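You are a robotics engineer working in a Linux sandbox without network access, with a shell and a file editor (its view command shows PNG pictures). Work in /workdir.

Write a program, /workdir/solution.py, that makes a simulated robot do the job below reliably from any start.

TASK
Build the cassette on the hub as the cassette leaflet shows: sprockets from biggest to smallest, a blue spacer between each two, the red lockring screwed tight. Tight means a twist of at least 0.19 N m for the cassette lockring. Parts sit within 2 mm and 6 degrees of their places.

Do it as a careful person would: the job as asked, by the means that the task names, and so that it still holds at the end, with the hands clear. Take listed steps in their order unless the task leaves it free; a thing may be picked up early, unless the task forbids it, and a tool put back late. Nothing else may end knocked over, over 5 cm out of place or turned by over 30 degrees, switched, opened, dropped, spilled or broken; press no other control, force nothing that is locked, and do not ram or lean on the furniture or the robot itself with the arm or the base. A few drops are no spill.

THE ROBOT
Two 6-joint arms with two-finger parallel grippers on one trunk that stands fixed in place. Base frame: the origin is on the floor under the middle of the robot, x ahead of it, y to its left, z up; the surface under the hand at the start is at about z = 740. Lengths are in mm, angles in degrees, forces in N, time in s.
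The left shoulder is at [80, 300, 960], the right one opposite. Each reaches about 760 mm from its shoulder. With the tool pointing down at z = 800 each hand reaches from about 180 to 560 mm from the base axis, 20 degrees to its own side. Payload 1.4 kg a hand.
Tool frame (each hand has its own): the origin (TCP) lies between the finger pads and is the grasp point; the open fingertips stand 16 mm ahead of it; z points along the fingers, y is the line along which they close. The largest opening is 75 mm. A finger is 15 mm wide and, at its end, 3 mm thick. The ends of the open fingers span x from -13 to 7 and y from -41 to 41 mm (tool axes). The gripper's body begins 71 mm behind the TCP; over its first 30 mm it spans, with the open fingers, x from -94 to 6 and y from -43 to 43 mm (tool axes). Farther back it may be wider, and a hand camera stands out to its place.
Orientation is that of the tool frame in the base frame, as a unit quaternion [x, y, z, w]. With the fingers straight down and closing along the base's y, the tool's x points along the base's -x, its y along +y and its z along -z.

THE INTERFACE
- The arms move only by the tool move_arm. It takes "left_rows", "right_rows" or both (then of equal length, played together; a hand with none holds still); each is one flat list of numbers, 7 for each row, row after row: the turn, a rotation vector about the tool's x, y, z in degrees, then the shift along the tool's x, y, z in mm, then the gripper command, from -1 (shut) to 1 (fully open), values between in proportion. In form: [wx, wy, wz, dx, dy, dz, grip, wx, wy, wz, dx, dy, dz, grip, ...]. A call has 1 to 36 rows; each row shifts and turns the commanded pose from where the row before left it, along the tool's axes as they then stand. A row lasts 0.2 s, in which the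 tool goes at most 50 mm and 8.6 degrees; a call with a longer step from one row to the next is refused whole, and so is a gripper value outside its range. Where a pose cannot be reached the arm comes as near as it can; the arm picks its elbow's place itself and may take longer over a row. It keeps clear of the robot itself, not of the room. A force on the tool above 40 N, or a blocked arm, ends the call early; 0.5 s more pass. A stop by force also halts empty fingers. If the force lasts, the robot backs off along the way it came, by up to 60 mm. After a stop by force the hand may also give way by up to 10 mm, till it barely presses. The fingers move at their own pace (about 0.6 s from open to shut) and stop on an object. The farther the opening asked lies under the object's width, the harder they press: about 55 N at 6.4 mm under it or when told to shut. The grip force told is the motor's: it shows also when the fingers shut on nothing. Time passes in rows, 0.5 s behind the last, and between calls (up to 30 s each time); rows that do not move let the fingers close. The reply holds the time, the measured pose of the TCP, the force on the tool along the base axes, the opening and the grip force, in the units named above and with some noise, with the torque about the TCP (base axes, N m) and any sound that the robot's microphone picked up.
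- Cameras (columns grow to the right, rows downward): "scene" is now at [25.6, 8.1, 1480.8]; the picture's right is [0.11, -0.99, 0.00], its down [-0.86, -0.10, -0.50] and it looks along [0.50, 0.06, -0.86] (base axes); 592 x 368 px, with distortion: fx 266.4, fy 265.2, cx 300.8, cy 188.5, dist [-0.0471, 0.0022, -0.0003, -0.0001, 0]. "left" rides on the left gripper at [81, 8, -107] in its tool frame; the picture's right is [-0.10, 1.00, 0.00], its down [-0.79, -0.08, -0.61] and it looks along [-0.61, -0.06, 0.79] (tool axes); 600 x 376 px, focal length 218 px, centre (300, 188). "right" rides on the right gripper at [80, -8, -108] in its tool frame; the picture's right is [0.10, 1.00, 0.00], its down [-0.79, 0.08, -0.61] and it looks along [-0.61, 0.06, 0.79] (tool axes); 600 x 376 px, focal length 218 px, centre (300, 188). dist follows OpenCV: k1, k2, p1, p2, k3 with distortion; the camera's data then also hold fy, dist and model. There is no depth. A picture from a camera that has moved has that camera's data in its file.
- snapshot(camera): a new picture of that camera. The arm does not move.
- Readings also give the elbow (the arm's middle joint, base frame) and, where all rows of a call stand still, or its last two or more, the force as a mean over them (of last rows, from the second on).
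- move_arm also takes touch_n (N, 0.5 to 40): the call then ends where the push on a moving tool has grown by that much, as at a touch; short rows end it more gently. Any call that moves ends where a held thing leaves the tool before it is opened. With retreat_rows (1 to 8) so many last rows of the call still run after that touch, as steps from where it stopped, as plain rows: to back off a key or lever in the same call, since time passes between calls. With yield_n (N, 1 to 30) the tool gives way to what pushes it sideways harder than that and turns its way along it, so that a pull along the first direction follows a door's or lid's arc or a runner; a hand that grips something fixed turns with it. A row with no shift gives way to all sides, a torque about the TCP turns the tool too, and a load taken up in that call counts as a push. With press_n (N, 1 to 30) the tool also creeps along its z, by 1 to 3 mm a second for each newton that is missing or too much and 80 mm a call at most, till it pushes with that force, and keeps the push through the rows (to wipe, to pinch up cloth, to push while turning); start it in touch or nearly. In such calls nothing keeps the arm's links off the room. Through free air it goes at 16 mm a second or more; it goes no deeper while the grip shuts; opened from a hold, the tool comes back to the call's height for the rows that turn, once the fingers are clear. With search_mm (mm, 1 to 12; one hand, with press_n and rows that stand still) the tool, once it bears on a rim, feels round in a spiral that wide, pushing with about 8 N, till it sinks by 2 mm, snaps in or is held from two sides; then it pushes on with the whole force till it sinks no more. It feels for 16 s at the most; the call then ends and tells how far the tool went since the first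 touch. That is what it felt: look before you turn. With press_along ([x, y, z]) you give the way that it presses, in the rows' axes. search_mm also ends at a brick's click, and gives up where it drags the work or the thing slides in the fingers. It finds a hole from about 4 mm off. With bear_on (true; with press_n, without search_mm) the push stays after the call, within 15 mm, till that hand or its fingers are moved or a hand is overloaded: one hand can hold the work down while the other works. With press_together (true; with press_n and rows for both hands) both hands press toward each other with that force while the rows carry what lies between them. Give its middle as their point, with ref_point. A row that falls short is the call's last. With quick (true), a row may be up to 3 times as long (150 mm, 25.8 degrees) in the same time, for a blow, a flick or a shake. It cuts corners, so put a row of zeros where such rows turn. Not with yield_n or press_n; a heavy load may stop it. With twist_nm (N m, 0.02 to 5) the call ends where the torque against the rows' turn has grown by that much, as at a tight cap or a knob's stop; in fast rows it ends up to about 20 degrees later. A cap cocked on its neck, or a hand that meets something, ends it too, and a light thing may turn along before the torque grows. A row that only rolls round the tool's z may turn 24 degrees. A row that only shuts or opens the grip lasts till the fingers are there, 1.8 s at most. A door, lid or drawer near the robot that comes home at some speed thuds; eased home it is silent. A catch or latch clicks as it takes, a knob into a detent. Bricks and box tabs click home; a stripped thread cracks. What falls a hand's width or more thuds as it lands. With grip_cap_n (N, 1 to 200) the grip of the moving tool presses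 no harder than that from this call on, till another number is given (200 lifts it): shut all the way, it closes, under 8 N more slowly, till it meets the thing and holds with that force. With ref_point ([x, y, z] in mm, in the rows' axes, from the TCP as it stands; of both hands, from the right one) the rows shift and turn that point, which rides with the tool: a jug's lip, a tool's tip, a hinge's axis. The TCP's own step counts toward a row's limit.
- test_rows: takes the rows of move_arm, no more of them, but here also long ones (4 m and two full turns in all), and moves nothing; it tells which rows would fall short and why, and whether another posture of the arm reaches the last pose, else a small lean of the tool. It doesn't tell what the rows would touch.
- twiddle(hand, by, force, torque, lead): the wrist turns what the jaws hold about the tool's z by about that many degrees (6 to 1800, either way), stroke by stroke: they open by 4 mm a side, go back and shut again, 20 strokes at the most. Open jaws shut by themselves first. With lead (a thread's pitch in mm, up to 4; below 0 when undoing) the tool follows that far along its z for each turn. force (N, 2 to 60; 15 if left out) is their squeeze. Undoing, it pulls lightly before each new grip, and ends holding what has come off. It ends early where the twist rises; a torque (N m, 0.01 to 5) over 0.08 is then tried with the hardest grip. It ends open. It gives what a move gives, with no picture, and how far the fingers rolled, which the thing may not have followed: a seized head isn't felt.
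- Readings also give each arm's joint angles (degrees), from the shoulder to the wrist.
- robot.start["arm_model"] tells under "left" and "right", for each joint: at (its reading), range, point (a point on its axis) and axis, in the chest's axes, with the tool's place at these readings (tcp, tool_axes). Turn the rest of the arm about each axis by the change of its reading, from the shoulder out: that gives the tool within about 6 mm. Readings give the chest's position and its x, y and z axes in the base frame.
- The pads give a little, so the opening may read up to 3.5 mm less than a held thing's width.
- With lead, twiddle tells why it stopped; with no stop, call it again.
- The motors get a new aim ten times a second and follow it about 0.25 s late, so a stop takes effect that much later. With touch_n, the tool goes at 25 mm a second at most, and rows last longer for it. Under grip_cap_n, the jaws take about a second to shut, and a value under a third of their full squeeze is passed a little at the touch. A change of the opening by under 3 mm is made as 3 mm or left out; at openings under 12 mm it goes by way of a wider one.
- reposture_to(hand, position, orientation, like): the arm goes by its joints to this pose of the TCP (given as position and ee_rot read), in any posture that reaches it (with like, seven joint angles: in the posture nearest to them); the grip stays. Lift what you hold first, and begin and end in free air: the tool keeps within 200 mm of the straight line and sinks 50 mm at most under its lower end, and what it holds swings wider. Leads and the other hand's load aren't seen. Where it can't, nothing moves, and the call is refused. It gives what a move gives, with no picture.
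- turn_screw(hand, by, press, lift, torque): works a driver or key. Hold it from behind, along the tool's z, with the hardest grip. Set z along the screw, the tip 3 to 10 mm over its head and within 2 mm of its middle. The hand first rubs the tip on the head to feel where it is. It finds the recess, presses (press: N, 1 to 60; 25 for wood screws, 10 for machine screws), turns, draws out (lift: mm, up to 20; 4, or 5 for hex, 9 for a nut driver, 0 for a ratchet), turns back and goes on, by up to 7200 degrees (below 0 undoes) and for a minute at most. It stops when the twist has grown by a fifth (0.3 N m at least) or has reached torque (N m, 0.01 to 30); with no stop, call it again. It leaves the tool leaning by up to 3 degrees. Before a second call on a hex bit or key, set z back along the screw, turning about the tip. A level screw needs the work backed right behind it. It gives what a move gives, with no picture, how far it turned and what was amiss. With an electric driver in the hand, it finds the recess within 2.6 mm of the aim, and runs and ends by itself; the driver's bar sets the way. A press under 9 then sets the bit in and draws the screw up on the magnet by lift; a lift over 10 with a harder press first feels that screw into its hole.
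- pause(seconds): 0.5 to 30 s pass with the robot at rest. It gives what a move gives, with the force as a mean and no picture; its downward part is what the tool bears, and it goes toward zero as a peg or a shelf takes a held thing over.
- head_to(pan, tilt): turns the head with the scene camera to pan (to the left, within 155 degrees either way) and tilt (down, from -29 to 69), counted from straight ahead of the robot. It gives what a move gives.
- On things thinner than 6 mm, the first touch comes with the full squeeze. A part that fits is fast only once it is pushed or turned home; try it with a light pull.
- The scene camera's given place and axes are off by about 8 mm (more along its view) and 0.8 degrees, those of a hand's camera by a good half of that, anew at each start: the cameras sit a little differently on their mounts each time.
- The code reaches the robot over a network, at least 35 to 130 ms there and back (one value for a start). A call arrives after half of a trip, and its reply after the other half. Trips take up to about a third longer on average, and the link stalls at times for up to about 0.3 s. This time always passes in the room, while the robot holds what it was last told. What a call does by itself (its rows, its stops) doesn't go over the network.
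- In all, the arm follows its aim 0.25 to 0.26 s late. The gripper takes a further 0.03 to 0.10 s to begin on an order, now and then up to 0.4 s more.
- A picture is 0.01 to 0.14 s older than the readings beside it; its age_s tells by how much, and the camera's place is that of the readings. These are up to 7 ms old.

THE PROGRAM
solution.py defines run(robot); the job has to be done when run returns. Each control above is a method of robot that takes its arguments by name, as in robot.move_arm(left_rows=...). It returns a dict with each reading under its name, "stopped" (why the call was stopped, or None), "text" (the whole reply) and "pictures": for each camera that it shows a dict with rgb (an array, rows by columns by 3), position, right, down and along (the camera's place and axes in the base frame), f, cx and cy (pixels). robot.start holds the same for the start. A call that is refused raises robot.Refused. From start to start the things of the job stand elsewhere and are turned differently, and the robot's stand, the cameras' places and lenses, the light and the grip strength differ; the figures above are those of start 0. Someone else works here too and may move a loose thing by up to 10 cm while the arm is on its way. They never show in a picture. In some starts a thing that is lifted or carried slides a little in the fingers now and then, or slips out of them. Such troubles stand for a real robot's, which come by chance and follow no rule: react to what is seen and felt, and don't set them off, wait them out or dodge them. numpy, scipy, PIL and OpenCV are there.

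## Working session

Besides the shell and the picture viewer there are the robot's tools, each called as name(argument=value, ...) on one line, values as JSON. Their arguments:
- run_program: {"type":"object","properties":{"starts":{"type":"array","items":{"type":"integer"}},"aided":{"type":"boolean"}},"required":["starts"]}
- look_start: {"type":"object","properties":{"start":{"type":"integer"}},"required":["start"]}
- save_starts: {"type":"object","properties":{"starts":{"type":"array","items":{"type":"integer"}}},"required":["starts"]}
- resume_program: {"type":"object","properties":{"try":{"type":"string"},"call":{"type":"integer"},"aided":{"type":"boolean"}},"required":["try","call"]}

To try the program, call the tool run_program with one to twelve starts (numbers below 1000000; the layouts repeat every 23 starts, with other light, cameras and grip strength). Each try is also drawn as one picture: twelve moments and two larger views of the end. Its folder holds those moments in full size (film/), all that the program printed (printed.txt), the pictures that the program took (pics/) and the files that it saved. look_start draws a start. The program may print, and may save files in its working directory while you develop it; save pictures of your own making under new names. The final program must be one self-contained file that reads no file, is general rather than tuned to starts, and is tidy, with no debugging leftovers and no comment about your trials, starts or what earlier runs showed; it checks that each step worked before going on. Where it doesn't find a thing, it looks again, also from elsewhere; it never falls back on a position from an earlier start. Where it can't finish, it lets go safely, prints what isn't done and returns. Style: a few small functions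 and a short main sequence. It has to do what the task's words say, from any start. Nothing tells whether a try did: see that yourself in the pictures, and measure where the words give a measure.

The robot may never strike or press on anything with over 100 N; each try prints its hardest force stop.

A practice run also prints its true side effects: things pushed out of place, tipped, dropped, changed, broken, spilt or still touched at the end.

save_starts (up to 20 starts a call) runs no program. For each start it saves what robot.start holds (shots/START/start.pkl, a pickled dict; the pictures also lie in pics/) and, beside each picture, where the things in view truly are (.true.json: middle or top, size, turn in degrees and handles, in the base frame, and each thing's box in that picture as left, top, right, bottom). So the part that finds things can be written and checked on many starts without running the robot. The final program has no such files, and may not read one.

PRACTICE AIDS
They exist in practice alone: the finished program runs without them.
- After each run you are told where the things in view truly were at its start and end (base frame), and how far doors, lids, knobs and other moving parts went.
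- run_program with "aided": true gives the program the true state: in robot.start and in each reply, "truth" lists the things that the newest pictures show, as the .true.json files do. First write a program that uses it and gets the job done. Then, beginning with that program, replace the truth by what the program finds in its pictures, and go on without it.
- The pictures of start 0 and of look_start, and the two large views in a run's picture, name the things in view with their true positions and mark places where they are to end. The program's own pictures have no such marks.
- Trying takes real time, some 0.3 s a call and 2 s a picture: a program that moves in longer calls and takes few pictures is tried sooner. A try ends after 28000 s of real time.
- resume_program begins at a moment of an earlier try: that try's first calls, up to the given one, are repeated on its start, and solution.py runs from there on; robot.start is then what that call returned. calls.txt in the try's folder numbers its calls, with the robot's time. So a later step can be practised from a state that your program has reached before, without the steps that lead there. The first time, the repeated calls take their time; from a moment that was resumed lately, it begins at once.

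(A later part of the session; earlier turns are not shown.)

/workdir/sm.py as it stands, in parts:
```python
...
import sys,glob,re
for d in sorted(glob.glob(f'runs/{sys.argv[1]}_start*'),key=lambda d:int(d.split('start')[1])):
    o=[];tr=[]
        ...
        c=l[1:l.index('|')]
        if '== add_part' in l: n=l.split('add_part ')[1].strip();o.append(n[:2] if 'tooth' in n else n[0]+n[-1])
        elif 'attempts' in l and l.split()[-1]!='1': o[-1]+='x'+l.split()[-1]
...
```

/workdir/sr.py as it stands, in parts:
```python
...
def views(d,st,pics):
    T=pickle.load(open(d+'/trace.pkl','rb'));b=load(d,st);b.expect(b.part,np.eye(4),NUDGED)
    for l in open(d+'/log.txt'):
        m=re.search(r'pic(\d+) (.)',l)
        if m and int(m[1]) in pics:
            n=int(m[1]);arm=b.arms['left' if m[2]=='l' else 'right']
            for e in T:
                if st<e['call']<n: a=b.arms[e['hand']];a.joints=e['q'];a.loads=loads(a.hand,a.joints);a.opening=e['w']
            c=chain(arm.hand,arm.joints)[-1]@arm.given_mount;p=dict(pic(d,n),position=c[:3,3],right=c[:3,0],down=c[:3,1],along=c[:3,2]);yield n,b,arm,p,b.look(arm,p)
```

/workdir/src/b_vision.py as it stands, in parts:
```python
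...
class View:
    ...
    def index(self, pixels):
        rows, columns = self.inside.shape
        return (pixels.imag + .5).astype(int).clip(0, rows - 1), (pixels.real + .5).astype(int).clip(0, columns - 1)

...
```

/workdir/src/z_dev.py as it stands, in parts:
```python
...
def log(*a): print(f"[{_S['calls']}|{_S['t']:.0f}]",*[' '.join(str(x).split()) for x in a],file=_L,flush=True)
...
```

run_program(starts=[0,1,2,3,4,5,6,7,8,9,10,13], aided=true)

```text
start 0: the program ran to its end; ended at 496 s after 224 calls; force stops 0; side effects: none; picture: runs/024_start0/film.png
truly, at the start (base frame, mm): twenty-eight tooth sprocket middle [548.0, 152.0, 811.0], turned -85.0 degrees; cassette spacer middle [494.0, -98.0, 763.0], turned -85.0 degrees; twenty-five tooth sprocket middle [527.0, 400.0, 805.0], turned -85.0 degrees; cassette spacer middle [500.0, -173.0, 763.0], turned -85.0 degrees; twenty-three tooth sprocket middle [588.0, -305.0, 801.0], turned -85.0 degrees; cassette spacer middle [506.0, -247.0, 763.0], turned -85.0 degrees; twenty-one tooth sprocket middle [567.0, -65.0, 797.0], turned -85.0 degrees; cassette spacer middle [513.0, -322.0, 763.0], turned -85.0 degrees; nineteen tooth sprocket middle [537.0, 278.0, 793.0], turned -85.0 degrees; cassette spacer middle [419.0, -104.0, 763.0], turned -85.0 degrees; seventeen tooth sprocket middle [577.0, -182.0, 789.0], turned -85.0 degrees; cassette spacer middle [425.0, -179.0, 763.0], turned -85.0 degrees; fifteen tooth sprocket middle [420.0, 316.0, 763.0], turned 20.0 degrees; cassette spacer middle [432.0, -254.0, 763.0], turned -85.0 degrees; fourteen tooth sprocket middle [412.0, 408.0, 763.0], turned 13.0 degrees; cassette spacer middle [438.0, -328.0, 763.0], turned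 -85.0 degrees
truly, at the end (base frame, mm): twenty-eight tooth sprocket middle [433.0, 28.0, 850.0], turned -46.0 degrees; cassette spacer middle [494.0, -98.0, 763.0], turned -85.0 degrees; twenty-five tooth sprocket middle [433.0, 28.0, 888.0], turned -25.0 degrees; cassette spacer middle [500.0, -173.0, 763.0], turned -85.0 degrees; twenty-three tooth sprocket middle [588.0, -305.0, 801.0], turned -85.0 degrees; cassette spacer middle [506.0, -247.0, 763.0], turned -85.0 degrees; twenty-one tooth sprocket middle [567.0, -65.0, 797.0], turned -85.0 degrees; cassette spacer middle [513.0, -322.0, 763.0], turned -85.0 degrees; nineteen tooth sprocket middle [537.0, 278.0, 793.0], turned -85.0 degrees; cassette spacer middle [431.0, 28.0, 852.0], turned -166.0 degrees; seventeen tooth sprocket middle [577.0, -182.0, 789.0], turned -85.0 degrees; cassette spacer middle [425.0, -179.0, 763.0], turned -85.0 degrees; fifteen tooth sprocket middle [420.0, 316.0, 763.0], turned 20.0 degrees; cassette spacer middle [432.0, -254.0, 763.0], turned -85.0 degrees; fourteen tooth sprocket middle [412.0, 408.0, 763.0], turned 13.0 degrees; cassette spacer middle [438.0, -328.0, 763.0], turned -85.0 degrees
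28-tooth sprocket: injected
spacer 1: injected
25-tooth sprocket: injected
25-tooth sprocket: the right arm's move ended early (out of reach)
25-tooth sprocket: the right arm's move ended early (out of reach)
25-tooth sprocket: the right arm's move ended early (out of reach)
25-tooth sprocket: the right arm's move ended early (out of reach)
25-tooth sprocket: the right arm's move ended early (out of reach)
25-tooth sprocket: the right arm's move ended early (out of reach)
25-tooth sprocket: it could not be fitted
25-tooth sprocket: the right arm's move ended early (out of reach)
The cassette is built and its lockring is tight.
25-tooth sprocket: the right arm's move ended early (out of reach)

start 1: the program ran to its end; ended at 2319 s after 633 calls; force stops 0; side effects: none; picture: runs/024_start1/film.png
truly, at the start (base frame, mm): twenty-eight tooth sprocket middle [559.0, 131.0, 811.0], turned -87.0 degrees; cassette spacer middle [494.0, -116.0, 763.0], turned -87.0 degrees; cassette spacer middle [497.0, -191.0, 763.0], turned -87.0 degrees; twenty-three tooth sprocket middle [579.0, -327.0, 801.0], turned -87.0 degrees; cassette spacer middle [500.0, -266.0, 763.0], turned -87.0 degrees; twenty-one tooth sprocket middle [568.0, -86.0, 797.0], turned -87.0 degrees; cassette spacer middle [504.0, -341.0, 763.0], turned -87.0 degrees; nineteen tooth sprocket middle [553.0, 257.0, 793.0], turned -87.0 degrees; cassette spacer middle [419.0, -120.0, 763.0], turned -87.0 degrees; seventeen tooth sprocket middle [574.0, -204.0, 789.0], turned -87.0 degrees; cassette spacer middle [422.0, -195.0, 763.0], turned -87.0 degrees; fifteen tooth sprocket middle [437.0, 300.0, 763.0], turned 18.0 degrees; cassette spacer middle [425.0, -270.0, 763.0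], turned -87.0 degrees; fourteen tooth sprocket middle [433.0, 392.0, 763.0], turned 11.0 degrees; cassette spacer middle [429.0, -344.0, 763.0], turned -87.0 degrees; thirteen tooth sprocket middle [441.0, 210.0, 763.0], turned 4.0 degrees
truly, at the end (base frame, mm): twenty-eight tooth sprocket middle [439.0, 12.0, 850.0], turned -7.0 degrees; cassette spacer middle [494.0, -116.0, 763.0], turned -88.0 degrees; twenty-five tooth sprocket middle [549.0, 378.0, 805.0], turned -87.0 degrees; cassette spacer middle [497.0, -191.0, 763.0], turned -88.0 degrees; twenty-three tooth sprocket middle [579.0, -327.0, 801.0], turned -88.0 degrees; cassette spacer middle [501.0, -266.0, 763.0], turned -88.0 degrees; twenty-one tooth sprocket middle [569.0, -87.0, 797.0], turned -88.0 degrees; cassette spacer middle [504.0, -341.0, 763.0], turned -88.0 degrees; nineteen tooth sprocket middle [554.0, 257.0, 793.0], turned -88.0 degrees; cassette spacer middle [439.0, 12.0, 852.0], turned -58.0 degrees; seventeen tooth sprocket middle [574.0, -204.0, 789.0], turned -88.0 degrees; cassette spacer middle [423.0, -195.0, 763.0], turned -88.0 degrees; fifteen tooth sprocket middle [438.0, 300.0, 763.0], turned 17.0 degrees; cassette spacer middle [426.0, -269.0, 763.0], turned -88.0 degrees; fourteen tooth sprocket middle [434.0, 392.0, 763.0], turned 10.0 degrees; cassette spacer middle [429.0, -344.0, 763.0], turned -88.0 degrees
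28-tooth sprocket: it is stuck
28-tooth sprocket: it is stuck
25-tooth sprocket: it is stuck
25-tooth sprocket: it is stuck
25-tooth sprocket: it is stuck
25-tooth sprocket: it is stuck
25-tooth sprocket: it is stuck
25-tooth sprocket: it is stuck
25-tooth sprocket: it is stuck
25-tooth sprocket: it could not be fitted
Not done: 25-tooth sprocket, spacer 2, 23-tooth sprocket, spacer 3, 21-tooth sprocket, spacer 4, 19-tooth sprocket, spacer 5, 17-tooth sprocket, spacer 6, 15-tooth sprocket, spacer 7, 14-tooth sprocket, spacer 8, 13-tooth sprocket, lockring

start 2: the program ran to its end; ended at 1430 s after 567 calls; force stops 0; side effects: none; picture: runs/024_start2/film.png
truly, at the start (base frame, mm): twenty-eight tooth sprocket middle [588.0, 33.0, 811.0], turned -97.0 degrees; cassette spacer middle [483.0, -200.0, 763.0], turned -97.0 degrees; twenty-five tooth sprocket middle [618.0, 280.0, 805.0], turned -97.0 degrees; cassette spacer middle [474.0, -275.0, 763.0], turned -97.0 degrees; twenty-three tooth sprocket middle [533.0, -422.0, 801.0], turned -97.0 degrees; cassette spacer middle [465.0, -349.0, 763.0], turned -97.0 degrees; twenty-one tooth sprocket middle [562.0, -183.0, 797.0], turned -97.0 degrees; cassette spacer middle [456.0, -424.0, 763.0], turned -97.0 degrees; nineteen tooth sprocket middle [604.0, 159.0, 793.0], turned -97.0 degrees; cassette spacer middle [409.0, -191.0, 763.0], turned -97.0 degrees; seventeen tooth sprocket middle [548.0, -300.0, 789.0], turned -97.0 degrees; cassette spacer middle [400.0, -266.0, 763.0], turned -97.0 degrees; fifteen tooth sprocket middle [496.0, 220.0, 763.0], turned 8.0 degrees; cassette spacer middle [391.0, -340.0, 763.0], turned -97.0 degrees; cassette spacer middle [382.0, -414.0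, 763.0], turned -97.0 degrees; thirteen tooth sprocket middle [486.0, 131.0, 763.0], turned -6.0 degrees
truly, at the end (base frame, mm): twenty-eight tooth sprocket middle [450.0, -65.0, 850.0], turned -96.0 degrees; cassette spacer middle [484.0, -200.0, 763.0], turned -97.0 degrees; twenty-five tooth sprocket middle [450.0, -65.0, 855.0], turned -97.0 degrees; cassette spacer middle [475.0, -275.0, 763.0], turned -97.0 degrees; twenty-three tooth sprocket middle [450.0, -64.0, 859.0], turned 103.0 degrees; cassette spacer middle [466.0, -349.0, 763.0], turned -97.0 degrees; twenty-one tooth sprocket middle [507.0, -103.0, 768.0], turned -28.0 degrees; cassette spacer middle [456.0, -424.0, 763.0], turned -97.0 degrees; nineteen tooth sprocket middle [604.0, 159.0, 793.0], turned -97.0 degrees; seventeen tooth sprocket middle [548.0, -300.0, 789.0], turned -97.0 degrees; fifteen tooth sprocket middle [497.0, 220.0, 763.0], turned 8.0 degrees; cassette spacer middle [450.0, -65.0, 861.0], turned -66.0 degrees; fourteen tooth sprocket middle [508.0, 311.0, 763.0], turned 1.0 degrees; cassette spacer middle [382.0, -415.0, 763.0], turned -97.0 degrees; thirteen tooth sprocket middle [486.0, 131.0, 763.0], turned -6.0 degrees; cassette lockring middle [476.0, 51.0, 761.0], turned -97.0 degrees
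28-tooth sprocket: it is stuck
28-tooth sprocket: it is stuck
21-tooth sprocket: it is stuck
21-tooth sprocket: the right arm's move ended early (stopped in row 13 (right hand): the held thing left the tool; the commanded pose is now the measured one)
21-tooth sprocket: the right hand has no free way
21-tooth sprocket: the right hand has no free way
21-tooth sprocket: the right hand has no free way
21-tooth sprocket: the right hand has no free way
21-tooth sprocket: the right hand has no free way
21-tooth sprocket: it could not be fitted
Not done: 21-tooth sprocket, spacer 4, 19-tooth sprocket, spacer 5, 17-tooth sprocket, spacer 6, 15-tooth sprocket, spacer 7, 14-tooth sprocket, spacer 8, 13-tooth sprocket, lockring

start 3: the program ran to its end; ended at 2431 s after 1079 calls; force stops 0; side effects: none; picture: runs/024_start3/film.png
truly, at the start (base frame, mm): twenty-eight tooth sprocket middle [593.0, 160.0, 811.0], turned -93.0 degrees; cassette spacer middle [504.0, -80.0, 763.0], turned -93.0 degrees; twenty-five tooth sprocket middle [607.0, 407.0, 805.0], turned -93.0 degrees; cassette spacer middle [500.0, -155.0, 763.0], turned -93.0 degrees; twenty-three tooth sprocket middle [568.0, -299.0, 801.0], turned -93.0 degrees; cassette spacer middle [496.0, -230.0, 763.0], turned -93.0 degrees; twenty-one tooth sprocket middle [581.0, -58.0, 797.0], turned -93.0 degrees; cassette spacer middle [492.0, -305.0, 763.0], turned -93.0 degrees; nineteen tooth sprocket middle [600.0, 286.0, 793.0], turned -93.0 degrees; cassette spacer middle [429.0, -76.0, 763.0], turned -93.0 degrees; seventeen tooth sprocket middle [575.0, -176.0, 789.0], turned -93.0 degrees; cassette spacer middle [425.0, -151.0, 763.0], turned -93.0 degrees; fifteen tooth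 sprocket middle [489.0, 340.0, 763.0], turned 12.0 degrees; cassette spacer middle [421.0, -226.0, 763.0], turned -93.0 degrees; fourteen tooth sprocket middle [494.0, 432.0, 763.0], turned 5.0 degrees; cassette spacer middle [417.0, -301.0, 763.0], turned -93.0 degrees
truly, at the end (base frame, mm): twenty-eight tooth sprocket middle [461.0, 53.0, 850.0], turned -94.0 degrees; cassette spacer middle [504.0, -80.0, 763.0], turned -93.0 degrees; twenty-five tooth sprocket middle [607.0, 407.0, 805.0], turned -93.0 degrees; cassette spacer middle [500.0, -155.0, 763.0], turned -93.0 degrees; twenty-three tooth sprocket middle [461.0, 53.0, 855.0], turned 108.0 degrees; cassette spacer middle [496.0, -230.0, 763.0], turned -93.0 degrees; twenty-one tooth sprocket middle [581.0, -58.0, 797.0], turned -93.0 degrees; cassette spacer middle [492.0, -305.0, 763.0], turned -93.0 degrees; nineteen tooth sprocket middle [600.0, 286.0, 793.0], turned -93.0 degrees; seventeen tooth sprocket middle [575.0, -176.0, 789.0], turned -93.0 degrees; cassette spacer middle [462.0, 52.0, 857.0], turned -70.0 degrees; fifteen tooth sprocket middle [489.0, 340.0, 763.0], turned 12.0 degrees; cassette spacer middle [421.0, -226.0, 763.0], turned -93.0 degrees; fourteen tooth sprocket middle [494.0, 432.0, 763.0], turned 5.0 degrees; cassette spacer middle [417.0, -301.0, 763.0], turned -93.0 degrees; thirteen tooth sprocket middle [484.0, 250.0, 763.0], turned -2.0 degrees
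28-tooth sprocket: injected
spacer 1: injected
spacer 1: it is nowhere to be seen
spacer 1: it is nowhere to be seen
spacer 1: it is nowhere to be seen
spacer 1: it is nowhere to be seen
spacer 1: it is nowhere to be seen
spacer 1: it is nowhere to be seen
spacer 1: it could not be fitted
23-tooth sprocket: injected
23-tooth sprocket: the right arm's move ended early (stopped in row 7 (right hand): the held thing left the tool; the commanded pose is now the measured one)
23-tooth sprocket: it is not where it should be
23-tooth sprocket: it doesn't slide down to its place
23-tooth sprocket: it doesn't slide down to its place
23-tooth sprocket: it doesn't slide down to its place
23-tooth sprocket: it doesn't slide down to its place
23-tooth sprocket: it could not be fitted
spacer 2: the right hand has no free way
spacer 2: it doesn't slide down to its place
spacer 2: it doesn't slide down to its place
spacer 2: it doesn't slide down to its place
spacer 2: it doesn't slide down to its place
spacer 2: it doesn't slide down to its place
spacer 2: it doesn't slide down to its place
spacer 2: it could not be fitted
The cassette is built and its lockring is tight.

start 4: the program ran to its end; ended at 2165 s after 874 calls; force stops 0; side effects: none; picture: runs/024_start4/film.png
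truly, at the start (base frame, mm): twenty-eight tooth sprocket middle [558.0, 98.0, 811.0], turned -92.0 degrees; cassette spacer middle [473.0, -144.0, 763.0], turned -92.0 degrees; twenty-five tooth sprocket middle [566.0, 346.0, 805.0], turned -92.0 degrees; cassette spacer middle [471.0, -219.0, 763.0], turned -92.0 degrees; twenty-three tooth sprocket middle [542.0, -361.0, 801.0], turned -92.0 degrees; cassette spacer middle [468.0, -294.0, 763.0], turned -92.0 degrees; twenty-one tooth sprocket middle [550.0, -120.0, 797.0], turned -92.0 degrees; cassette spacer middle [465.0, -369.0, 763.0], turned -92.0 degrees; nineteen tooth sprocket middle [562.0, 224.0, 793.0], turned -92.0 degrees; cassette spacer middle [398.0, -141.0, 763.0], turned -92.0 degrees; seventeen tooth sprocket middle [546.0, -238.0, 789.0], turned -92.0 degrees; cassette spacer middle [396.0, -216.0, 763.0], turned -92.0 degrees; fifteen tooth sprocket middle [450.0, 276.0, 763.0], turned 13.0 degrees; cassette spacer middle [393.0, -291.0, 763.0], turned -92.0 degrees; fourteen tooth sprocket middle [453.0, 368.0, 763.0], turned 6.0 degrees; cassette spacer middle [390.0, -366.0, 763.0], turned -92.0 degrees
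truly, at the end (base frame, mm): twenty-eight tooth sprocket middle [436.0, -11.0, 850.0], turned -92.0 degrees; cassette spacer middle [479.0, -143.0, 763.0], turned -93.0 degrees; twenty-five tooth sprocket middle [437.0, -10.0, 855.0], turned -93.0 degrees; cassette spacer middle [475.0, -218.0, 763.0], turned -93.0 degrees; twenty-three tooth sprocket middle [436.0, -10.0, 859.0], turned 107.0 degrees; cassette spacer middle [471.0, -293.0, 763.0], turned -93.0 degrees; twenty-one tooth sprocket middle [437.0, -10.0, 864.0], turned -54.0 degrees; cassette spacer middle [467.0, -368.0, 763.0], turned -93.0 degrees; nineteen tooth sprocket middle [574.0, 224.0, 793.0], turned -87.0 degrees; seventeen tooth sprocket middle [550.0, -239.0, 789.0], turned -93.0 degrees; fifteen tooth sprocket middle [464.0, 277.0, 763.0], turned 12.0 degrees; fourteen tooth sprocket middle [469.0, 369.0, 763.0], turned 5.0 degrees; cassette spacer middle [437.0, -11.0, 866.0], turned -43.0 degrees; thirteen tooth sprocket middle [458.0, 188.0, 763.0], turned -2.0 degrees; cassette lockring middle [455.0, 107.0, 761.0], turned -93.0 degrees; hub in its jig middle [436.0, -10.0, 826.0], turned -93.0 degrees
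28-tooth sprocket: it is stuck
25-tooth sprocket: the left arm's move ended early (stopped in row 7 (left hand): the held thing left the tool; the commanded pose is now the measured one)
21-tooth sprocket: it is stuck
21-tooth sprocket: the right arm's move ended early (stopped in row 4 (right hand): the held thing left the tool; the commanded pose is now the measured one)
19-tooth sprocket: the left hand is held up
19-tooth sprocket: the left hand is held up
19-tooth sprocket: it is stuck
19-tooth sprocket: the left hand is held up
19-tooth sprocket: it is stuck
19-tooth sprocket: the left hand is held up
19-tooth sprocket: it is stuck
19-tooth sprocket: it could not be fitted
Not done: 19-tooth sprocket, spacer 5, 17-tooth sprocket, spacer 6, 15-tooth sprocket, spacer 7, 14-tooth sprocket, spacer 8, 13-tooth sprocket, lockring

start 5: the program ran to its end; ended at 4087 s after 1650 calls; force stops 0; side effects: none; picture: runs/024_start5/film.png
truly, at the start (base frame, mm): twenty-eight tooth sprocket middle [585.0, 125.0, 811.0], turned -94.0 degrees; cassette spacer middle [494.0, -115.0, 763.0], turned -94.0 degrees; twenty-five tooth sprocket middle [601.0, 372.0, 805.0], turned -94.0 degrees; cassette spacer middle [489.0, -190.0, 763.0], turned -94.0 degrees; twenty-three tooth sprocket middle [556.0, -333.0, 801.0], turned -94.0 degrees; cassette spacer middle [484.0, -264.0, 763.0], turned -94.0 degrees; twenty-one tooth sprocket middle [571.0, -93.0, 797.0], turned -94.0 degrees; cassette spacer middle [480.0, -339.0, 763.0], turned -94.0 degrees; nineteen tooth sprocket middle [593.0, 250.0, 793.0], turned -94.0 degrees; cassette spacer middle [419.0, -110.0, 763.0], turned -94.0 degrees; seventeen tooth sprocket middle [564.0, -211.0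, 789.0], turned -94.0 degrees; cassette spacer middle [414.0, -185.0, 763.0], turned -94.0 degrees; fifteen tooth sprocket middle [482.0, 305.0, 763.0], turned 11.0 degrees; cassette spacer middle [410.0, -260.0, 763.0], turned -94.0 degrees; fourteen tooth sprocket middle [488.0, 397.0, 763.0], turned 4.0 degrees; cassette spacer middle [405.0, -335.0, 763.0], turned -94.0 degrees
truly, at the end (base frame, mm): twenty-eight tooth sprocket middle [452.0, 18.0, 850.0], turned -133.0 degrees; cassette spacer middle [494.0, -115.0, 763.0], turned -94.0 degrees; twenty-five tooth sprocket middle [452.0, 19.0, 855.0], turned -93.0 degrees; cassette spacer middle [489.0, -190.0, 763.0], turned -94.0 degrees; twenty-three tooth sprocket middle [452.0, 19.0, 859.0], turned 65.0 degrees; cassette spacer middle [485.0, -264.0, 763.0], turned -94.0 degrees; twenty-one tooth sprocket middle [453.0, 19.0, 864.0], turned -15.0 degrees; cassette spacer middle [480.0, -339.0, 763.0], turned -94.0 degrees; nineteen tooth sprocket middle [593.0, 251.0, 793.0], turned -94.0 degrees; seventeen tooth sprocket middle [564.0, -211.0, 789.0], turned -94.0 degrees; fifteen tooth sprocket middle [483.0, 305.0, 763.0], turned 11.0 degrees; fourteen tooth sprocket middle [488.0, 397.0, 763.0], turned 4.0 degrees; cassette spacer middle [451.0, 18.0, 885.0], turned -20.0 degrees; thirteen tooth sprocket middle [477.0, 216.0, 763.0], turned -3.0 degrees; cassette lockring middle [472.0, 136.0, 761.0], turned -94.0 degrees; hub in its jig middle [452.0, 19.0, 826.0], turned -94.0 degrees
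28-tooth sprocket: it is stuck
23-tooth sprocket: it is stuck
21-tooth sprocket: the left hand has no free way
21-tooth sprocket: it is stuck
21-tooth sprocket: the left hand has no free way
21-tooth sprocket: it is stuck
21-tooth sprocket: it is stuck
21-tooth sprocket: the left hand has no free way
spacer 4: it doesn't slide down to its place
spacer 4: it is not where it should be
spacer 4: it doesn't slide down to its place
spacer 4: it doesn't slide down to its place
spacer 4: it doesn't slide down to its place
spacer 4: it doesn't slide down to its place
spacer 4: it doesn't slide down to its place
spacer 4: it could not be fitted
Not done: spacer 4, 19-tooth sprocket, spacer 5, 17-tooth sprocket, spacer 6, 15-tooth sprocket, spacer 7, 14-tooth sprocket, spacer 8, 13-tooth sprocket, lockring

start 6: the program ran to its end; ended at 2180 s after 616 calls; force stops 0; side effects: none; picture: runs/024_start6/film.png
truly, at the start (base frame, mm): twenty-eight tooth sprocket middle [554.0, 53.0, 811.0], turned -96.0 degrees; cassette spacer middle [452.0, -182.0, 763.0], turned -96.0 degrees; twenty-five tooth sprocket middle [582.0, 299.0, 805.0], turned -96.0 degrees; cassette spacer middle [443.0, -256.0, 763.0], turned -96.0 degrees; twenty-three tooth sprocket middle [503.0, -403.0, 801.0], turned -96.0 degrees; cassette spacer middle [435.0, -331.0, 763.0], turned -96.0 degrees; twenty-one tooth sprocket middle [530.0, -164.0, 797.0], turned -96.0 degrees; cassette spacer middle [427.0, -405.0, 763.0], turned -96.0 degrees; nineteen tooth sprocket middle [568.0, 178.0, 793.0], turned -96.0 degrees; cassette spacer middle [377.0, -174.0, 763.0], turned -96.0 degrees; seventeen tooth sprocket middle [517.0, -281.0, 789.0], turned -96.0 degrees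; cassette spacer middle [369.0, -248.0, 763.0], turned -96.0 degrees; fifteen tooth sprocket middle [460.0, 238.0, 763.0], turned 9.0 degrees; cassette spacer middle [360.0, -323.0, 763.0], turned -96.0 degrees; fourteen tooth sprocket middle [471.0, 330.0, 763.0], turned 2.0 degrees; cassette spacer middle [352.0, -397.0, 763.0], turned -96.0 degrees
truly, at the end (base frame, mm): twenty-eight tooth sprocket middle [417.0, -47.0, 850.0], turned -97.0 degrees; cassette spacer middle [452.0, -182.0, 763.0], turned -96.0 degrees; twenty-five tooth sprocket middle [416.0, -47.0, 855.0], turned -96.0 degrees; cassette spacer middle [443.0, -256.0, 763.0], turned -96.0 degrees; twenty-three tooth sprocket middle [417.0, -46.0, 859.0], turned 104.0 degrees; cassette spacer middle [435.0, -331.0, 763.0], turned -96.0 degrees; twenty-one tooth sprocket middle [529.0, -162.0, 797.0], turned -68.0 degrees; cassette spacer middle [427.0, -405.0, 763.0], turned -96.0 degrees; nineteen tooth sprocket middle [568.0, 178.0, 793.0], turned -96.0 degrees; seventeen tooth sprocket middle [517.0, -281.0, 789.0], turned -96.0 degrees; fifteen tooth sprocket middle [460.0, 239.0, 763.0], turned 9.0 degrees; cassette spacer middle [416.0, -47.0, 861.0], turned -66.0 degrees; fourteen tooth sprocket middle [471.0, 330.0, 763.0], turned 2.0 degrees; cassette spacer middle [352.0, -397.0, 763.0], turned -96.0 degrees; thirteen tooth sprocket middle [450.0, 149.0, 763.0], turned -5.0 degrees; cassette lockring middle [442.0, 70.0, 761.0], turned -96.0 degrees
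25-tooth sprocket: it is stuck
21-tooth sprocket: it is stuck
21-tooth sprocket: it is nowhere to be seen
21-tooth sprocket: it is nowhere to be seen
21-tooth sprocket: it is nowhere to be seen
21-tooth sprocket: it is nowhere to be seen
21-tooth sprocket: it is nowhere to be seen
21-tooth sprocket: it is nowhere to be seen
21-tooth sprocket: it could not be fitted
Not done: 21-tooth sprocket, spacer 4, 19-tooth sprocket, spacer 5, 17-tooth sprocket, spacer 6, 15-tooth sprocket, spacer 7, 14-tooth sprocket, spacer 8, 13-tooth sprocket, lockring

start 7: the program ran to its end; ended at 1612 s after 650 calls; force stops 0; side effects: none; picture: runs/024_start7/film.png
truly, at the start (base frame, mm): twenty-eight tooth sprocket middle [603.0, 51.0, 811.0], turned -85.0 degrees; cassette spacer middle [550.0, -199.0, 763.0], turned -85.0 degrees; twenty-five tooth sprocket middle [580.0, 298.0, 805.0], turned -85.0 degrees; cassette spacer middle [557.0, -274.0, 763.0], turned -85.0 degrees; twenty-three tooth sprocket middle [646.0, -406.0, 801.0], turned -85.0 degrees; cassette spacer middle [564.0, -349.0, 763.0], turned -85.0 degrees; twenty-one tooth sprocket middle [623.0, -166.0, 797.0], turned -85.0 degrees; cassette spacer middle [571.0, -423.0, 763.0], turned -85.0 degrees; nineteen tooth sprocket middle [591.0, 177.0, 793.0], turned -85.0 degrees; cassette spacer middle [475.0, -206.0, 763.0], turned -85.0 degrees; seventeen tooth sprocket middle [634.0, -283.0, 789.0], turned -85.0 degrees; cassette spacer middle [482.0, -281.0, 763.0], turned -85.0 degrees; fifteen tooth sprocket middle [474.0, 214.0, 763.0], turned 20.0 degrees; cassette spacer middle [489.0, -356.0, 763.0], turned -85.0 degrees; fourteen tooth sprocket middle [465.0, 305.0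, 763.0], turned 13.0 degrees; cassette spacer middle [496.0, -430.0, 763.0], turned -85.0 degrees
truly, at the end (base frame, mm): twenty-eight tooth sprocket middle [593.0, 44.0, 811.0], turned -87.0 degrees; cassette spacer middle [532.0, -204.0, 763.0], turned -87.0 degrees; twenty-five tooth sprocket middle [579.0, 292.0, 805.0], turned -87.0 degrees; cassette spacer middle [536.0, -279.0, 763.0], turned -87.0 degrees; twenty-three tooth sprocket middle [620.0, -414.0, 801.0], turned -87.0 degrees; cassette spacer middle [541.0, -354.0, 763.0], turned -87.0 degrees; twenty-one tooth sprocket middle [605.0, -173.0, 797.0], turned -72.0 degrees; cassette spacer middle [545.0, -429.0, 763.0], turned -87.0 degrees; nineteen tooth sprocket middle [474.0, -80.0, 888.0], turned -80.0 degrees; cassette spacer middle [457.0, -209.0, 763.0], turned -87.0 degrees; seventeen tooth sprocket middle [613.0, -290.0, 789.0], turned -87.0 degrees; cassette spacer middle [461.0, -284.0, 763.0], turned -87.0 degrees; fifteen tooth sprocket middle [470.0, 211.0, 763.0], turned 18.0 degrees; cassette spacer middle [466.0, -359.0, 763.0], turned -87.0 degrees; fourteen tooth sprocket middle [464.0, 303.0, 763.0], turned 11.0 degrees; cassette spacer middle [470.0, -433.0, 763.0], turned -87.0 degrees
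21-tooth sprocket: it is stuck
21-tooth sprocket: it is stuck
21-tooth sprocket: it is stuck
21-tooth sprocket: it is stuck
21-tooth sprocket: it is stuck
21-tooth sprocket: it is stuck
21-tooth sprocket: it is stuck
21-tooth sprocket: it could not be fitted
19-tooth sprocket: it is stuck
19-tooth sprocket: injected
17-tooth sprocket: it is stuck
17-tooth sprocket: it is not where it should be
17-tooth sprocket: it is stuck
17-tooth sprocket: it is stuck
17-tooth sprocket: it is stuck
17-tooth sprocket: it is stuck
17-tooth sprocket: it is stuck
17-tooth sprocket: it could not be fitted
The cassette is built and its lockring is tight.

start 8: the program ran to its end; ended at 3218 s after 1040 calls; force stops 0; side effects: none; picture: runs/024_start8/film.png
truly, at the start (base frame, mm): twenty-eight tooth sprocket middle [551.0, 152.0, 811.0], turned -85.0 degrees; cassette spacer middle [497.0, -98.0, 763.0], turned -85.0 degrees; twenty-five tooth sprocket middle [529.0, 399.0, 805.0], turned -85.0 degrees; cassette spacer middle [504.0, -173.0, 763.0], turned -85.0 degrees; twenty-three tooth sprocket middle [592.0, -305.0, 801.0], turned -85.0 degrees; cassette spacer middle [511.0, -248.0, 763.0], turned -85.0 degrees; twenty-one tooth sprocket middle [571.0, -65.0, 797.0], turned -85.0 degrees; cassette spacer middle [517.0, -323.0, 763.0], turned -85.0 degrees; nineteen tooth sprocket middle [540.0, 277.0, 793.0], turned -85.0 degrees; cassette spacer middle [423.0, -105.0, 763.0], turned -85.0 degrees; seventeen tooth sprocket middle [581.0, -183.0, 789.0], turned -85.0 degrees; cassette spacer middle [429.0, -180.0, 763.0], turned -85.0 degrees; fifteen tooth sprocket middle [423.0, 315.0, 763.0], turned 20.0 degrees; cassette spacer middle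 [436.0, -255.0, 763.0], turned -85.0 degrees; fourteen tooth sprocket middle [414.0, 407.0, 763.0], turned 13.0 degrees; cassette spacer middle [443.0, -329.0, 763.0], turned -85.0 degrees
truly, at the end (base frame, mm): twenty-eight tooth sprocket middle [437.0, 27.0, 850.0], turned -84.0 degrees; cassette spacer middle [498.0, -98.0, 763.0], turned -85.0 degrees; twenty-five tooth sprocket middle [437.0, 27.0, 855.0], turned -44.0 degrees; cassette spacer middle [505.0, -173.0, 763.0], turned -85.0 degrees; twenty-three tooth sprocket middle [437.0, 28.0, 859.0], turned 36.0 degrees; cassette spacer middle [512.0, -248.0, 763.0], turned -85.0 degrees; twenty-one tooth sprocket middle [570.0, -64.0, 797.0], turned 79.0 degrees; cassette spacer middle [518.0, -322.0, 763.0], turned -85.0 degrees; nineteen tooth sprocket middle [541.0, 278.0, 793.0], turned -85.0 degrees; seventeen tooth sprocket middle [582.0, -183.0, 789.0], turned -85.0 degrees; fifteen tooth sprocket middle [423.0, 315.0, 763.0], turned 20.0 degrees; cassette spacer middle [437.0, 27.0, 861.0], turned -57.0 degrees; fourteen tooth sprocket middle [415.0, 407.0, 763.0], turned 13.0 degrees; cassette spacer middle [443.0, -329.0, 763.0], turned -85.0 degrees; thirteen tooth sprocket middle [431.0, 226.0, 763.0], turned 6.0 degrees; cassette lockring middle [438.0, 146.0, 761.0], turned -85.0 degrees
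23-tooth sprocket: it is stuck
23-tooth sprocket: it is stuck
23-tooth sprocket: it is stuck
23-tooth sprocket: it is stuck
23-tooth sprocket: it is stuck
23-tooth sprocket: the fingers missed its rim
21-tooth sprocket: it is stuck
21-tooth sprocket: it is stuck
21-tooth sprocket: it is stuck
21-tooth sprocket: it is stuck
21-tooth sprocket: the fingers missed its rim
21-tooth sprocket: the left hand has no free way
21-tooth sprocket: it is stuck
21-tooth sprocket: it could not be fitted
Not done: 21-tooth sprocket, spacer 4, 19-tooth sprocket, spacer 5, 17-tooth sprocket, spacer 6, 15-tooth sprocket, spacer 7, 14-tooth sprocket, spacer 8, 13-tooth sprocket, lockring

start 9: the program ran to its end; ended at 547 s after 290 calls; force stops 0; side effects: none; picture: runs/024_start9/film.png
truly, at the start (base frame, mm): twenty-eight tooth sprocket middle [585.0, 165.0, 811.0], turned -87.0 degrees; cassette spacer middle [523.0, -83.0, 763.0], turned -87.0 degrees; twenty-five tooth sprocket middle [571.0, 413.0, 805.0], turned -87.0 degrees; cassette spacer middle [527.0, -158.0, 763.0], turned -87.0 degrees; twenty-three tooth sprocket middle [611.0, -293.0, 801.0], turned -87.0 degrees; cassette spacer middle [531.0, -233.0, 763.0], turned -87.0 degrees; twenty-one tooth sprocket middle [597.0, -52.0, 797.0], turned -87.0 degrees; cassette spacer middle [536.0, -308.0, 763.0], turned -87.0 degrees; nineteen tooth sprocket middle [578.0, 291.0, 793.0], turned -87.0 degrees; cassette spacer middle [448.0, -88.0, 763.0], turned -87.0 degrees; seventeen tooth sprocket middle [604.0, -170.0, 789.0], turned -87.0 degrees; cassette spacer middle [452.0, -162.0, 763.0], turned -87.0 degrees; fifteen tooth sprocket middle [462.0, 333.0, 763.0], turned 18.0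 degrees; cassette spacer middle [457.0, -237.0, 763.0], turned -87.0 degrees; fourteen tooth sprocket middle [457.0, 424.0, 763.0], turned 11.0 degrees; cassette spacer middle [461.0, -312.0, 763.0], turned -87.0 degrees
truly, at the end (base frame, mm): twenty-eight tooth sprocket middle [585.0, 165.0, 811.0], turned -87.0 degrees; cassette spacer middle [523.0, -83.0, 763.0], turned -87.0 degrees; twenty-five tooth sprocket middle [571.0, 413.0, 805.0], turned -87.0 degrees; cassette spacer middle [527.0, -158.0, 763.0], turned -87.0 degrees; twenty-three tooth sprocket middle [611.0, -293.0, 801.0], turned -87.0 degrees; cassette spacer middle [531.0, -233.0, 763.0], turned -87.0 degrees; twenty-one tooth sprocket middle [597.0, -52.0, 797.0], turned -87.0 degrees; cassette spacer middle [536.0, -308.0, 763.0], turned -87.0 degrees; nineteen tooth sprocket middle [578.0, 291.0, 793.0], turned -87.0 degrees; cassette spacer middle [448.0, -88.0, 763.0], turned -87.0 degrees; seventeen tooth sprocket middle [604.0, -170.0, 789.0], turned -87.0 degrees; cassette spacer middle [452.0, -162.0, 763.0], turned -87.0 degrees; fifteen tooth sprocket middle [465.0, 44.0, 850.0], turned -45.0 degrees; cassette spacer middle [457.0, -237.0, 763.0], turned -87.0 degrees; fourteen tooth sprocket middle [466.0, 44.0, 854.0], turned 75.0 degrees; cassette spacer middle [461.0, -312.0, 763.0], turned -87.0 degrees
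15-tooth sprocket: injected
13-tooth sprocket: injected
14-tooth sprocket: injected
14-tooth sprocket: no hand reaches there
The cassette is built and its lockring is tight.

start 10: the program ran to its end; ended at 2373 s after 717 calls; force stops 0; side effects: none; picture: runs/024_start10/film.png
truly, at the start (base frame, mm): twenty-eight tooth sprocket middle [565.0, 98.0, 811.0], turned -92.0 degrees; cassette spacer middle [483.0, -145.0, 763.0], turned -92.0 degrees; twenty-five tooth sprocket middle [572.0, 346.0, 805.0], turned -92.0 degrees; cassette spacer middle [480.0, -220.0, 763.0], turned -92.0 degrees; twenty-three tooth sprocket middle [553.0, -361.0, 801.0], turned -92.0 degrees; cassette spacer middle [478.0, -295.0, 763.0], turned -92.0 degrees; twenty-one tooth sprocket middle [559.0, -120.0, 797.0], turned -92.0 degrees; cassette spacer middle [476.0, -370.0, 763.0], turned -92.0 degrees; nineteen tooth sprocket middle [569.0, 224.0, 793.0], turned -92.0 degrees; cassette spacer middle [408.0, -143.0, 763.0], turned -92.0 degrees; seventeen tooth sprocket middle [556.0, -238.0, 789.0], turned -92.0 degrees; cassette spacer middle [406.0, -218.0, 763.0], turned -92.0 degrees; fifteen tooth sprocket middle [456.0, 275.0, 763.0], turned 13.0 degrees; cassette spacer middle [403.0, -293.0, 763.0], turned -92.0 degrees; fourteen tooth sprocket middle [458.0, 367.0, 763.0], turned 6.0 degrees; cassette spacer middle [401.0, -368.0, 763.0], turned -92.0 degrees
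truly, at the end (base frame, mm): twenty-eight tooth sprocket middle [436.0, -13.0, 850.0], turned -132.0 degrees; cassette spacer middle [483.0, -145.0, 763.0], turned -92.0 degrees; twenty-five tooth sprocket middle [436.0, -13.0, 855.0], turned -51.0 degrees; cassette spacer middle [481.0, -220.0, 763.0], turned -92.0 degrees; twenty-three tooth sprocket middle [436.0, -12.0, 859.0], turned 109.0 degrees; cassette spacer middle [479.0, -295.0, 763.0], turned -92.0 degrees; twenty-one tooth sprocket middle [558.0, -119.0, 797.0], turned 73.0 degrees; cassette spacer middle [477.0, -370.0, 763.0], turned -92.0 degrees; nineteen tooth sprocket middle [569.0, 224.0, 793.0], turned -92.0 degrees; seventeen tooth sprocket middle [556.0, -238.0, 789.0], turned -92.0 degrees; fifteen tooth sprocket middle [456.0, 275.0, 763.0], turned 13.0 degrees; cassette spacer middle [437.0, -13.0, 861.0], turned -61.0 degrees; fourteen tooth sprocket middle [459.0, 367.0, 763.0], turned 6.0 degrees; cassette spacer middle [402.0, -368.0, 763.0], turned -92.0 degrees; thirteen tooth sprocket middle [454.0, 185.0, 763.0], turned -1.0 degrees; cassette lockring middle [452.0, 105.0, 761.0], turned -92.0 degrees
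28-tooth sprocket: it is stuck
21-tooth sprocket: it is stuck
21-tooth sprocket: it is stuck
21-tooth sprocket: it is stuck
21-tooth sprocket: the left hand has no free way
21-tooth sprocket: it is stuck
21-tooth sprocket: the left hand has no free way
21-tooth sprocket: the left hand has no free way
21-tooth sprocket: it could not be fitted
Not done: 21-tooth sprocket, spacer 4, 19-tooth sprocket, spacer 5, 17-tooth sprocket, spacer 6, 15-tooth sprocket, spacer 7, 14-tooth sprocket, spacer 8, 13-tooth sprocket, lockring

start 13: the program ran to its end; ended at 3025 s after 808 calls; force stops 0; side effects: none; picture: runs/024_start13/film.png
truly, at the start (base frame, mm): twenty-eight tooth sprocket middle [522.0, 201.0, 811.0], turned -83.0 degrees; cassette spacer middle [476.0, -51.0, 763.0], turned -83.0 degrees; twenty-five tooth sprocket middle [493.0, 447.0, 805.0], turned -83.0 degrees; cassette spacer middle [485.0, -125.0, 763.0], turned -83.0 degrees; twenty-three tooth sprocket middle [577.0, -255.0, 801.0], turned -83.0 degrees; cassette spacer middle [494.0, -200.0, 763.0], turned -83.0 degrees; twenty-one tooth sprocket middle [548.0, -15.0, 797.0], turned -83.0 degrees; cassette spacer middle [503.0, -274.0, 763.0], turned -83.0 degrees; nineteen tooth sprocket middle [507.0, 326.0, 793.0], turned -83.0 degrees; cassette spacer middle [402.0, -60.0, 763.0], turned -83.0 degrees; seventeen tooth sprocket middle [562.0, -133.0, 789.0], turned -83.0 degrees; cassette spacer middle [410.0, -134.0, 763.0], turned -83.0 degrees; fifteen tooth sprocket middle [389.0, 360.0, 763.0], turned 22.0 degrees; cassette spacer middle [419.0, -209.0, 763.0], turned -83.0 degrees; fourteen tooth sprocket middle [378.0, 452.0, 763.0], turned 15.0 degrees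; cassette spacer middle [428.0, -283.0, 763.0], turned -83.0 degrees
truly, at the end (base frame, mm): twenty-eight tooth sprocket middle [411.0, 72.0, 850.0], turned -84.0 degrees; cassette spacer middle [476.0, -51.0, 763.0], turned -83.0 degrees; twenty-five tooth sprocket middle [411.0, 73.0, 855.0], turned -84.0 degrees; cassette spacer middle [485.0, -125.0, 763.0], turned -83.0 degrees; twenty-three tooth sprocket middle [564.0, -145.0, 819.0], turned -164.0 degrees; cassette spacer middle [494.0, -200.0, 763.0], turned -83.0 degrees; twenty-one tooth sprocket middle [548.0, -16.0, 797.0], turned -83.0 degrees; cassette spacer middle [503.0, -274.0, 763.0], turned -83.0 degrees; nineteen tooth sprocket middle [508.0, 326.0, 793.0], turned -83.0 degrees; seventeen tooth sprocket middle [563.0, -132.0, 789.0], turned -98.0 degrees; cassette spacer middle [411.0, 72.0, 857.0], turned -53.0 degrees; fifteen tooth sprocket middle [389.0, 360.0, 763.0], turned 22.0 degrees; cassette spacer middle [419.0, -209.0, 763.0], turned -83.0 degrees; fourteen tooth sprocket middle [378.0, 452.0, 763.0], turned 15.0 degrees; cassette spacer middle [428.0, -283.0, 763.0], turned -83.0 degrees; thirteen tooth sprocket middle [399.0, 271.0, 763.0], turned 8.0 degrees
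28-tooth sprocket: it is stuck
28-tooth sprocket: it is stuck
28-tooth sprocket: it is stuck
28-tooth sprocket: it is stuck
23-tooth sprocket: the right arm's move ended early (stopped in row 11 (right hand): the held thing left the tool; the commanded pose is now the measured one)
23-tooth sprocket: it is nowhere to be seen
23-tooth sprocket: it is nowhere to be seen
23-tooth sprocket: it is nowhere to be seen
23-tooth sprocket: no hand reaches there
23-tooth sprocket: no hand reaches there
23-tooth sprocket: it is not where it should be
23-tooth sprocket: it could not be fitted
Not done: 23-tooth sprocket, spacer 3, 21-tooth sprocket, spacer 4, 19-tooth sprocket, spacer 5, 17-tooth sprocket, spacer 6, 15-tooth sprocket, spacer 7, 14-tooth sprocket, spacer 8, 13-tooth sprocket, lockring
```

```bash
cd /workdir; cp -r src old/src_024; cat > li.py <<'E'
# li.py RUN: table of wall-grip lifts
import sys,glob,re
for d in sorted(glob.glob(f'runs/{sys.argv[1]}_start*'),key=lambda d:int(d.split('start')[1])):
    if sys.argv[2:] and d.split('start')[1] not in sys.argv[2:]: continue
    o=[];first=0
    for l in open(d+'/log.txt'):
        c=l[1:l.index('|')];w=l.split('] ',1)[1].strip()
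        if w.startswith('== add_part'): n=w.split()[2][:2];first=n in('28','25','23','21','19','17')
        elif not first: continue
        elif w.startswith('plan') and 'depth' in w: o=[d.split('start')[1],c,n,w.split()[1][0],re.findall(r'\[.*?\]',w)[0]]
        elif w.startswith('settle'): se=re.findall(r'\[.*?\]',w)[0]
        elif w.startswith('grip (0'): o+=['set',se,'w',w.split()[3],re.findall(r'\[.*?\]',w)[0].replace('.','')]
        elif w.startswith('lifted'): o+=[w[7:]]
        elif w.startswith(('TROUBLE','== carry')): print(*o,'BAD' if w[0]=='T' else '');first=0
        elif 'inhand' in w: o+=['slip',re.findall(r'\[.*?\]',w)[-1]]
E
python3 li.py 024 | sed 's/\[ /[/g'
```

```text
0 13 28 l [-25.6 -10. ] set [-0.5 0.3 -0.6] w 44.4 [-27 42 121 -59 9 106] [5.8 -0.8 25.1] 44.4 slip [-0.8 -0.1 -1.5] 
0 174 25 l [-30.8 15. ] set [-0.3 -1.4 -0.5] w 38.3 [11 37 130 -59 20 -104] [10.3 -1. 36. ] 38.3 slip [-0.5 0.2 -0.7] 
1 13 28 l [-31.9 -5. ] set [0.5 -0.1 0.4] w 45.2 [-24 47 114 -56 -2 108] [2.3 1.2 11. ] 44.5 [3.8 0.6 3.1] 44.4 BAD
1 171 25 l [-25.6 10. ] set [-0. -0.1 -0.2] w 37.9 [9 46 123 -63 16 -106] [3.7 -0.1 17.4] 37.7 [3.9 -0.4 2.7] 37.2 BAD
2 13 28 l [-25.9 -5. ] set [-0.5 -1.5 0.7] w 45.9 [-32 56 97 -53 1 97] [4.7 0. 18.9] 45.9 [4.3 0.7 3.3] 45.6 BAD
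2 177 25 l [-25.9 -5. ] set [1. -0.3 0.8] w 40.0 [3 55 105 -58 -34 105] [4.9 0.2 19.5] 40.0 [18.9 -0.9 33. ] 39.7 slip [1.2 0. 2.6] 
2 263 23 r [-25.6 10. ] set [-0.5 -0.6 0.3] w 33.8 [-23 51 116 -57 41 -101] [6.5 1.4 31.3] 33.8 slip [-1. 0.1 -1.3] 
2 349 21 r [-34.6 15. ] set [0.6 0.5 -0. ] w 29.8 [10 54 112 -60 20 -81] [2.1 -0. 17.8] 29.1 [6.1 1.3 8.7] 29.4 BAD
3 13 28 l [-25.6 -10. ] set [0.3 0.2 0.1] w 45.4 [-19 46 113 -59 -6 101] [7.8 -1.1 31.6] 45.6 slip [2.3 -0.7 -1.6] 
3 416 23 r [-31.9 5. ] set [0.6 0.7 0.5] w 35.3 [-5 52 115 -59 31 -106] [4.6 0.1 24.6] 34.8 slip [-0.1 -0.3 -0.8] 
4 13 28 l [-25.9 -5. ] set [1.1 0.5 0.1] w 46.0 [-27 52 110 -60 1 97] [4.9 -0.4 17.8] 46.0 [4.5 0. 1.9] 45.6 BAD
4 124 25 l [-19.7 -10. ] set [0.2 -0.5 -0.3] w 39.4 [9 49 118 -59 -28 105] [5.6 -1.1 25.1] 39.4 slip [1.6 0.6 3.3] 
4 254 23 r [-35.4 10. ] set [-0.3 0.6 -0.9] w 33.5 [-20 47 119 -57 53 -105] [6.1 0.3 29.8] 33.5 slip [-0.1 -0.1 -0.2] 
4 337 21 l [-30.8 -15. ] set [0.3 0.2 1.1] w 29.6 [-53 71 43 19 33 108] [0.5 -0.2 4.1] 29.2 [1.9 0.5 4.4] 29.2 BAD
4 499 19 l [-31.5 -10. ] BAD
5 13 28 l [-25.9 -5. ] set [0. 0.4 -0.1] w 45.6 [-19 54 105 -55 -11 98] [4.7 -0.9 18.3] 45.6 [4.5 -0.3 2.2] 45.6 BAD
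5 126 25 l [-25.9 -5. ] set [0. -0.4 0.5] w 39.4 [19 58 101 -56 -50 95] [5.7 -0.4 22. ] 39.4 slip [1.2 -0.2 1. ] 
5 198 23 r [-25.1 -15. ] set [0. -0.6 -0.1] w 33.9 [-2 42 124 -58 -22 104] [-2.9 0.8 6.2] 30.4 [1.9 0.5 4.4] 30.8 BAD
5 342 21 l [-32. 0.] BAD
6 13 28 l [-25.9 -5. ] set [0.4 1. 0.4] w 45.9 [-30 53 106 -58 -2 103] [6.2 2.3 22.7] 45.9 slip [0.6 0.2 1.2] 
6 84 25 l [-31.9 5. ] set [0.4 0.7 0.5] w 39.0 [-3 51 114 -59 24 -105] [4. 0.2 18.2] 39.0 [3. -0.5 1.6] 38.5 BAD
6 186 23 r [-25.1 15. ] set [0.1 -0.4 0.7] w 33.0 [-23 42 128 -58 41 -102] [10. -0.7 33.5] 33.0 slip [-0.6 -0.1 -0.8] 
6 262 21 r [-33.5 20. ] set [0.1 -0.9 -1.2] w 28.3 [13 47 123 -64 19 -78] [-1. -1.2 2.9] 26.5 [1. -1.2 3.2] 26.4 BAD
7 13 21 r [-25.6 10. ] set [-0.2 -1.6 -1.2] w 29.6 [12 56 100 -53 18 -93] [4.2 -0.2 18.6] 29.6 [4.3 -0.7 2.1] 29.3 BAD
7 248 19 l [-25.1 -15. ] set [0.4 0.4 -0.2] w 26.6 [-19 48 113 -57 1 95] [-1.9 0.3 5.5] 23.4 [1.7 0.2 5.1] 23.8 BAD
7 370 17 r [-31.5 10. ] set [-0.3 1. -0.6] w 21.7 [-7 58 97 -48 42 -99] [3.8 0.7 18.4] 21.7 [3.7 2. 0.9] 21.5 BAD
8 13 28 l [-25.6 -10. ] set [-1.3 -0.8 -0.5] w 45.4 [-22 47 114 -54 2 98] [7.9 -0.8 25.4] 45.3 slip [0.5 0.1 1. ] 
8 94 25 l [-31.5 10. ] set [-0.1 0.3 -0.1] w 38.6 [9 45 123 -56 23 -105] [5.1 -0.5 21.5] 38.2 slip [-0. 0.1 -1.5] 
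8 176 23 r [-25.6 -10. ] set [-0. -0.4 -0.2] w 35.4 [1 50 113 -58 -20 101] [2.8 1.4 11.3] 35.0 [2.6 1.7 1.3] 34.7 BAD
8 566 21 r [-34.6 15. ] set [-0.5 0.7 -3.4] w 30.2 [23 54 104 -56 20 -83] [2.1 -0.8 12.7] 29.1 [3.9 -0.6 3.8] 29.0 BAD
10 13 28 l [-25.9 -5. ] set [0.1 1.2 -0.7] w 45.9 [-27 52 109 -61 2 102] [4.9 -0.9 19.2] 45.8 [4.3 0.5 3.3] 45.6 BAD
10 127 25 l [-25.6 10. ] set [-0.2 -0.1 -0.8] w 38.4 [5 47 118 -57 17 -104] [4.7 -0.2 20.7] 38.3 slip [-0.6 0.3 -2.1] 
10 201 23 r [-25.6 10. ] set [0.9 0.4 0.6] w 34.1 [-14 46 123 -61 34 -109] [6.9 -0.7 28.1] 34.0 slip [-1.7 0.3 -3.8] 
10 282 21 r [-33.5 20. ] set [-0. -0.6 -0.3] w 29.0 [18 47 116 -60 18 -77] [-0.5 -2.5 3.1] 27.1 [5. -0.9 4.4] 27.7 BAD
13 13 28 l [-31.5 -10. ] set [0.6 0.1 -0.7] w 44.8 [-15 40 128 -57 -7 101] [0.9 -0. 15.6] 43.7 [3.2 -0. 4.5] 43.5 BAD
13 409 25 l [-31.5 -10. ] set [0. -0.6 0.4] w 38.1 [36 45 123 -57 -62 99] [7.3 -1.3 33.4] 38.1 slip [2.2 0.6 3.2] 
13 490 23 r [-25.6 10. ] set [-2.3 1. -1.8] w 35.1 [-0 47 121 -64 30 -110] [5. -0.5 28.5] 35.1 slip [0.1 -0.4 -0.1] 
```

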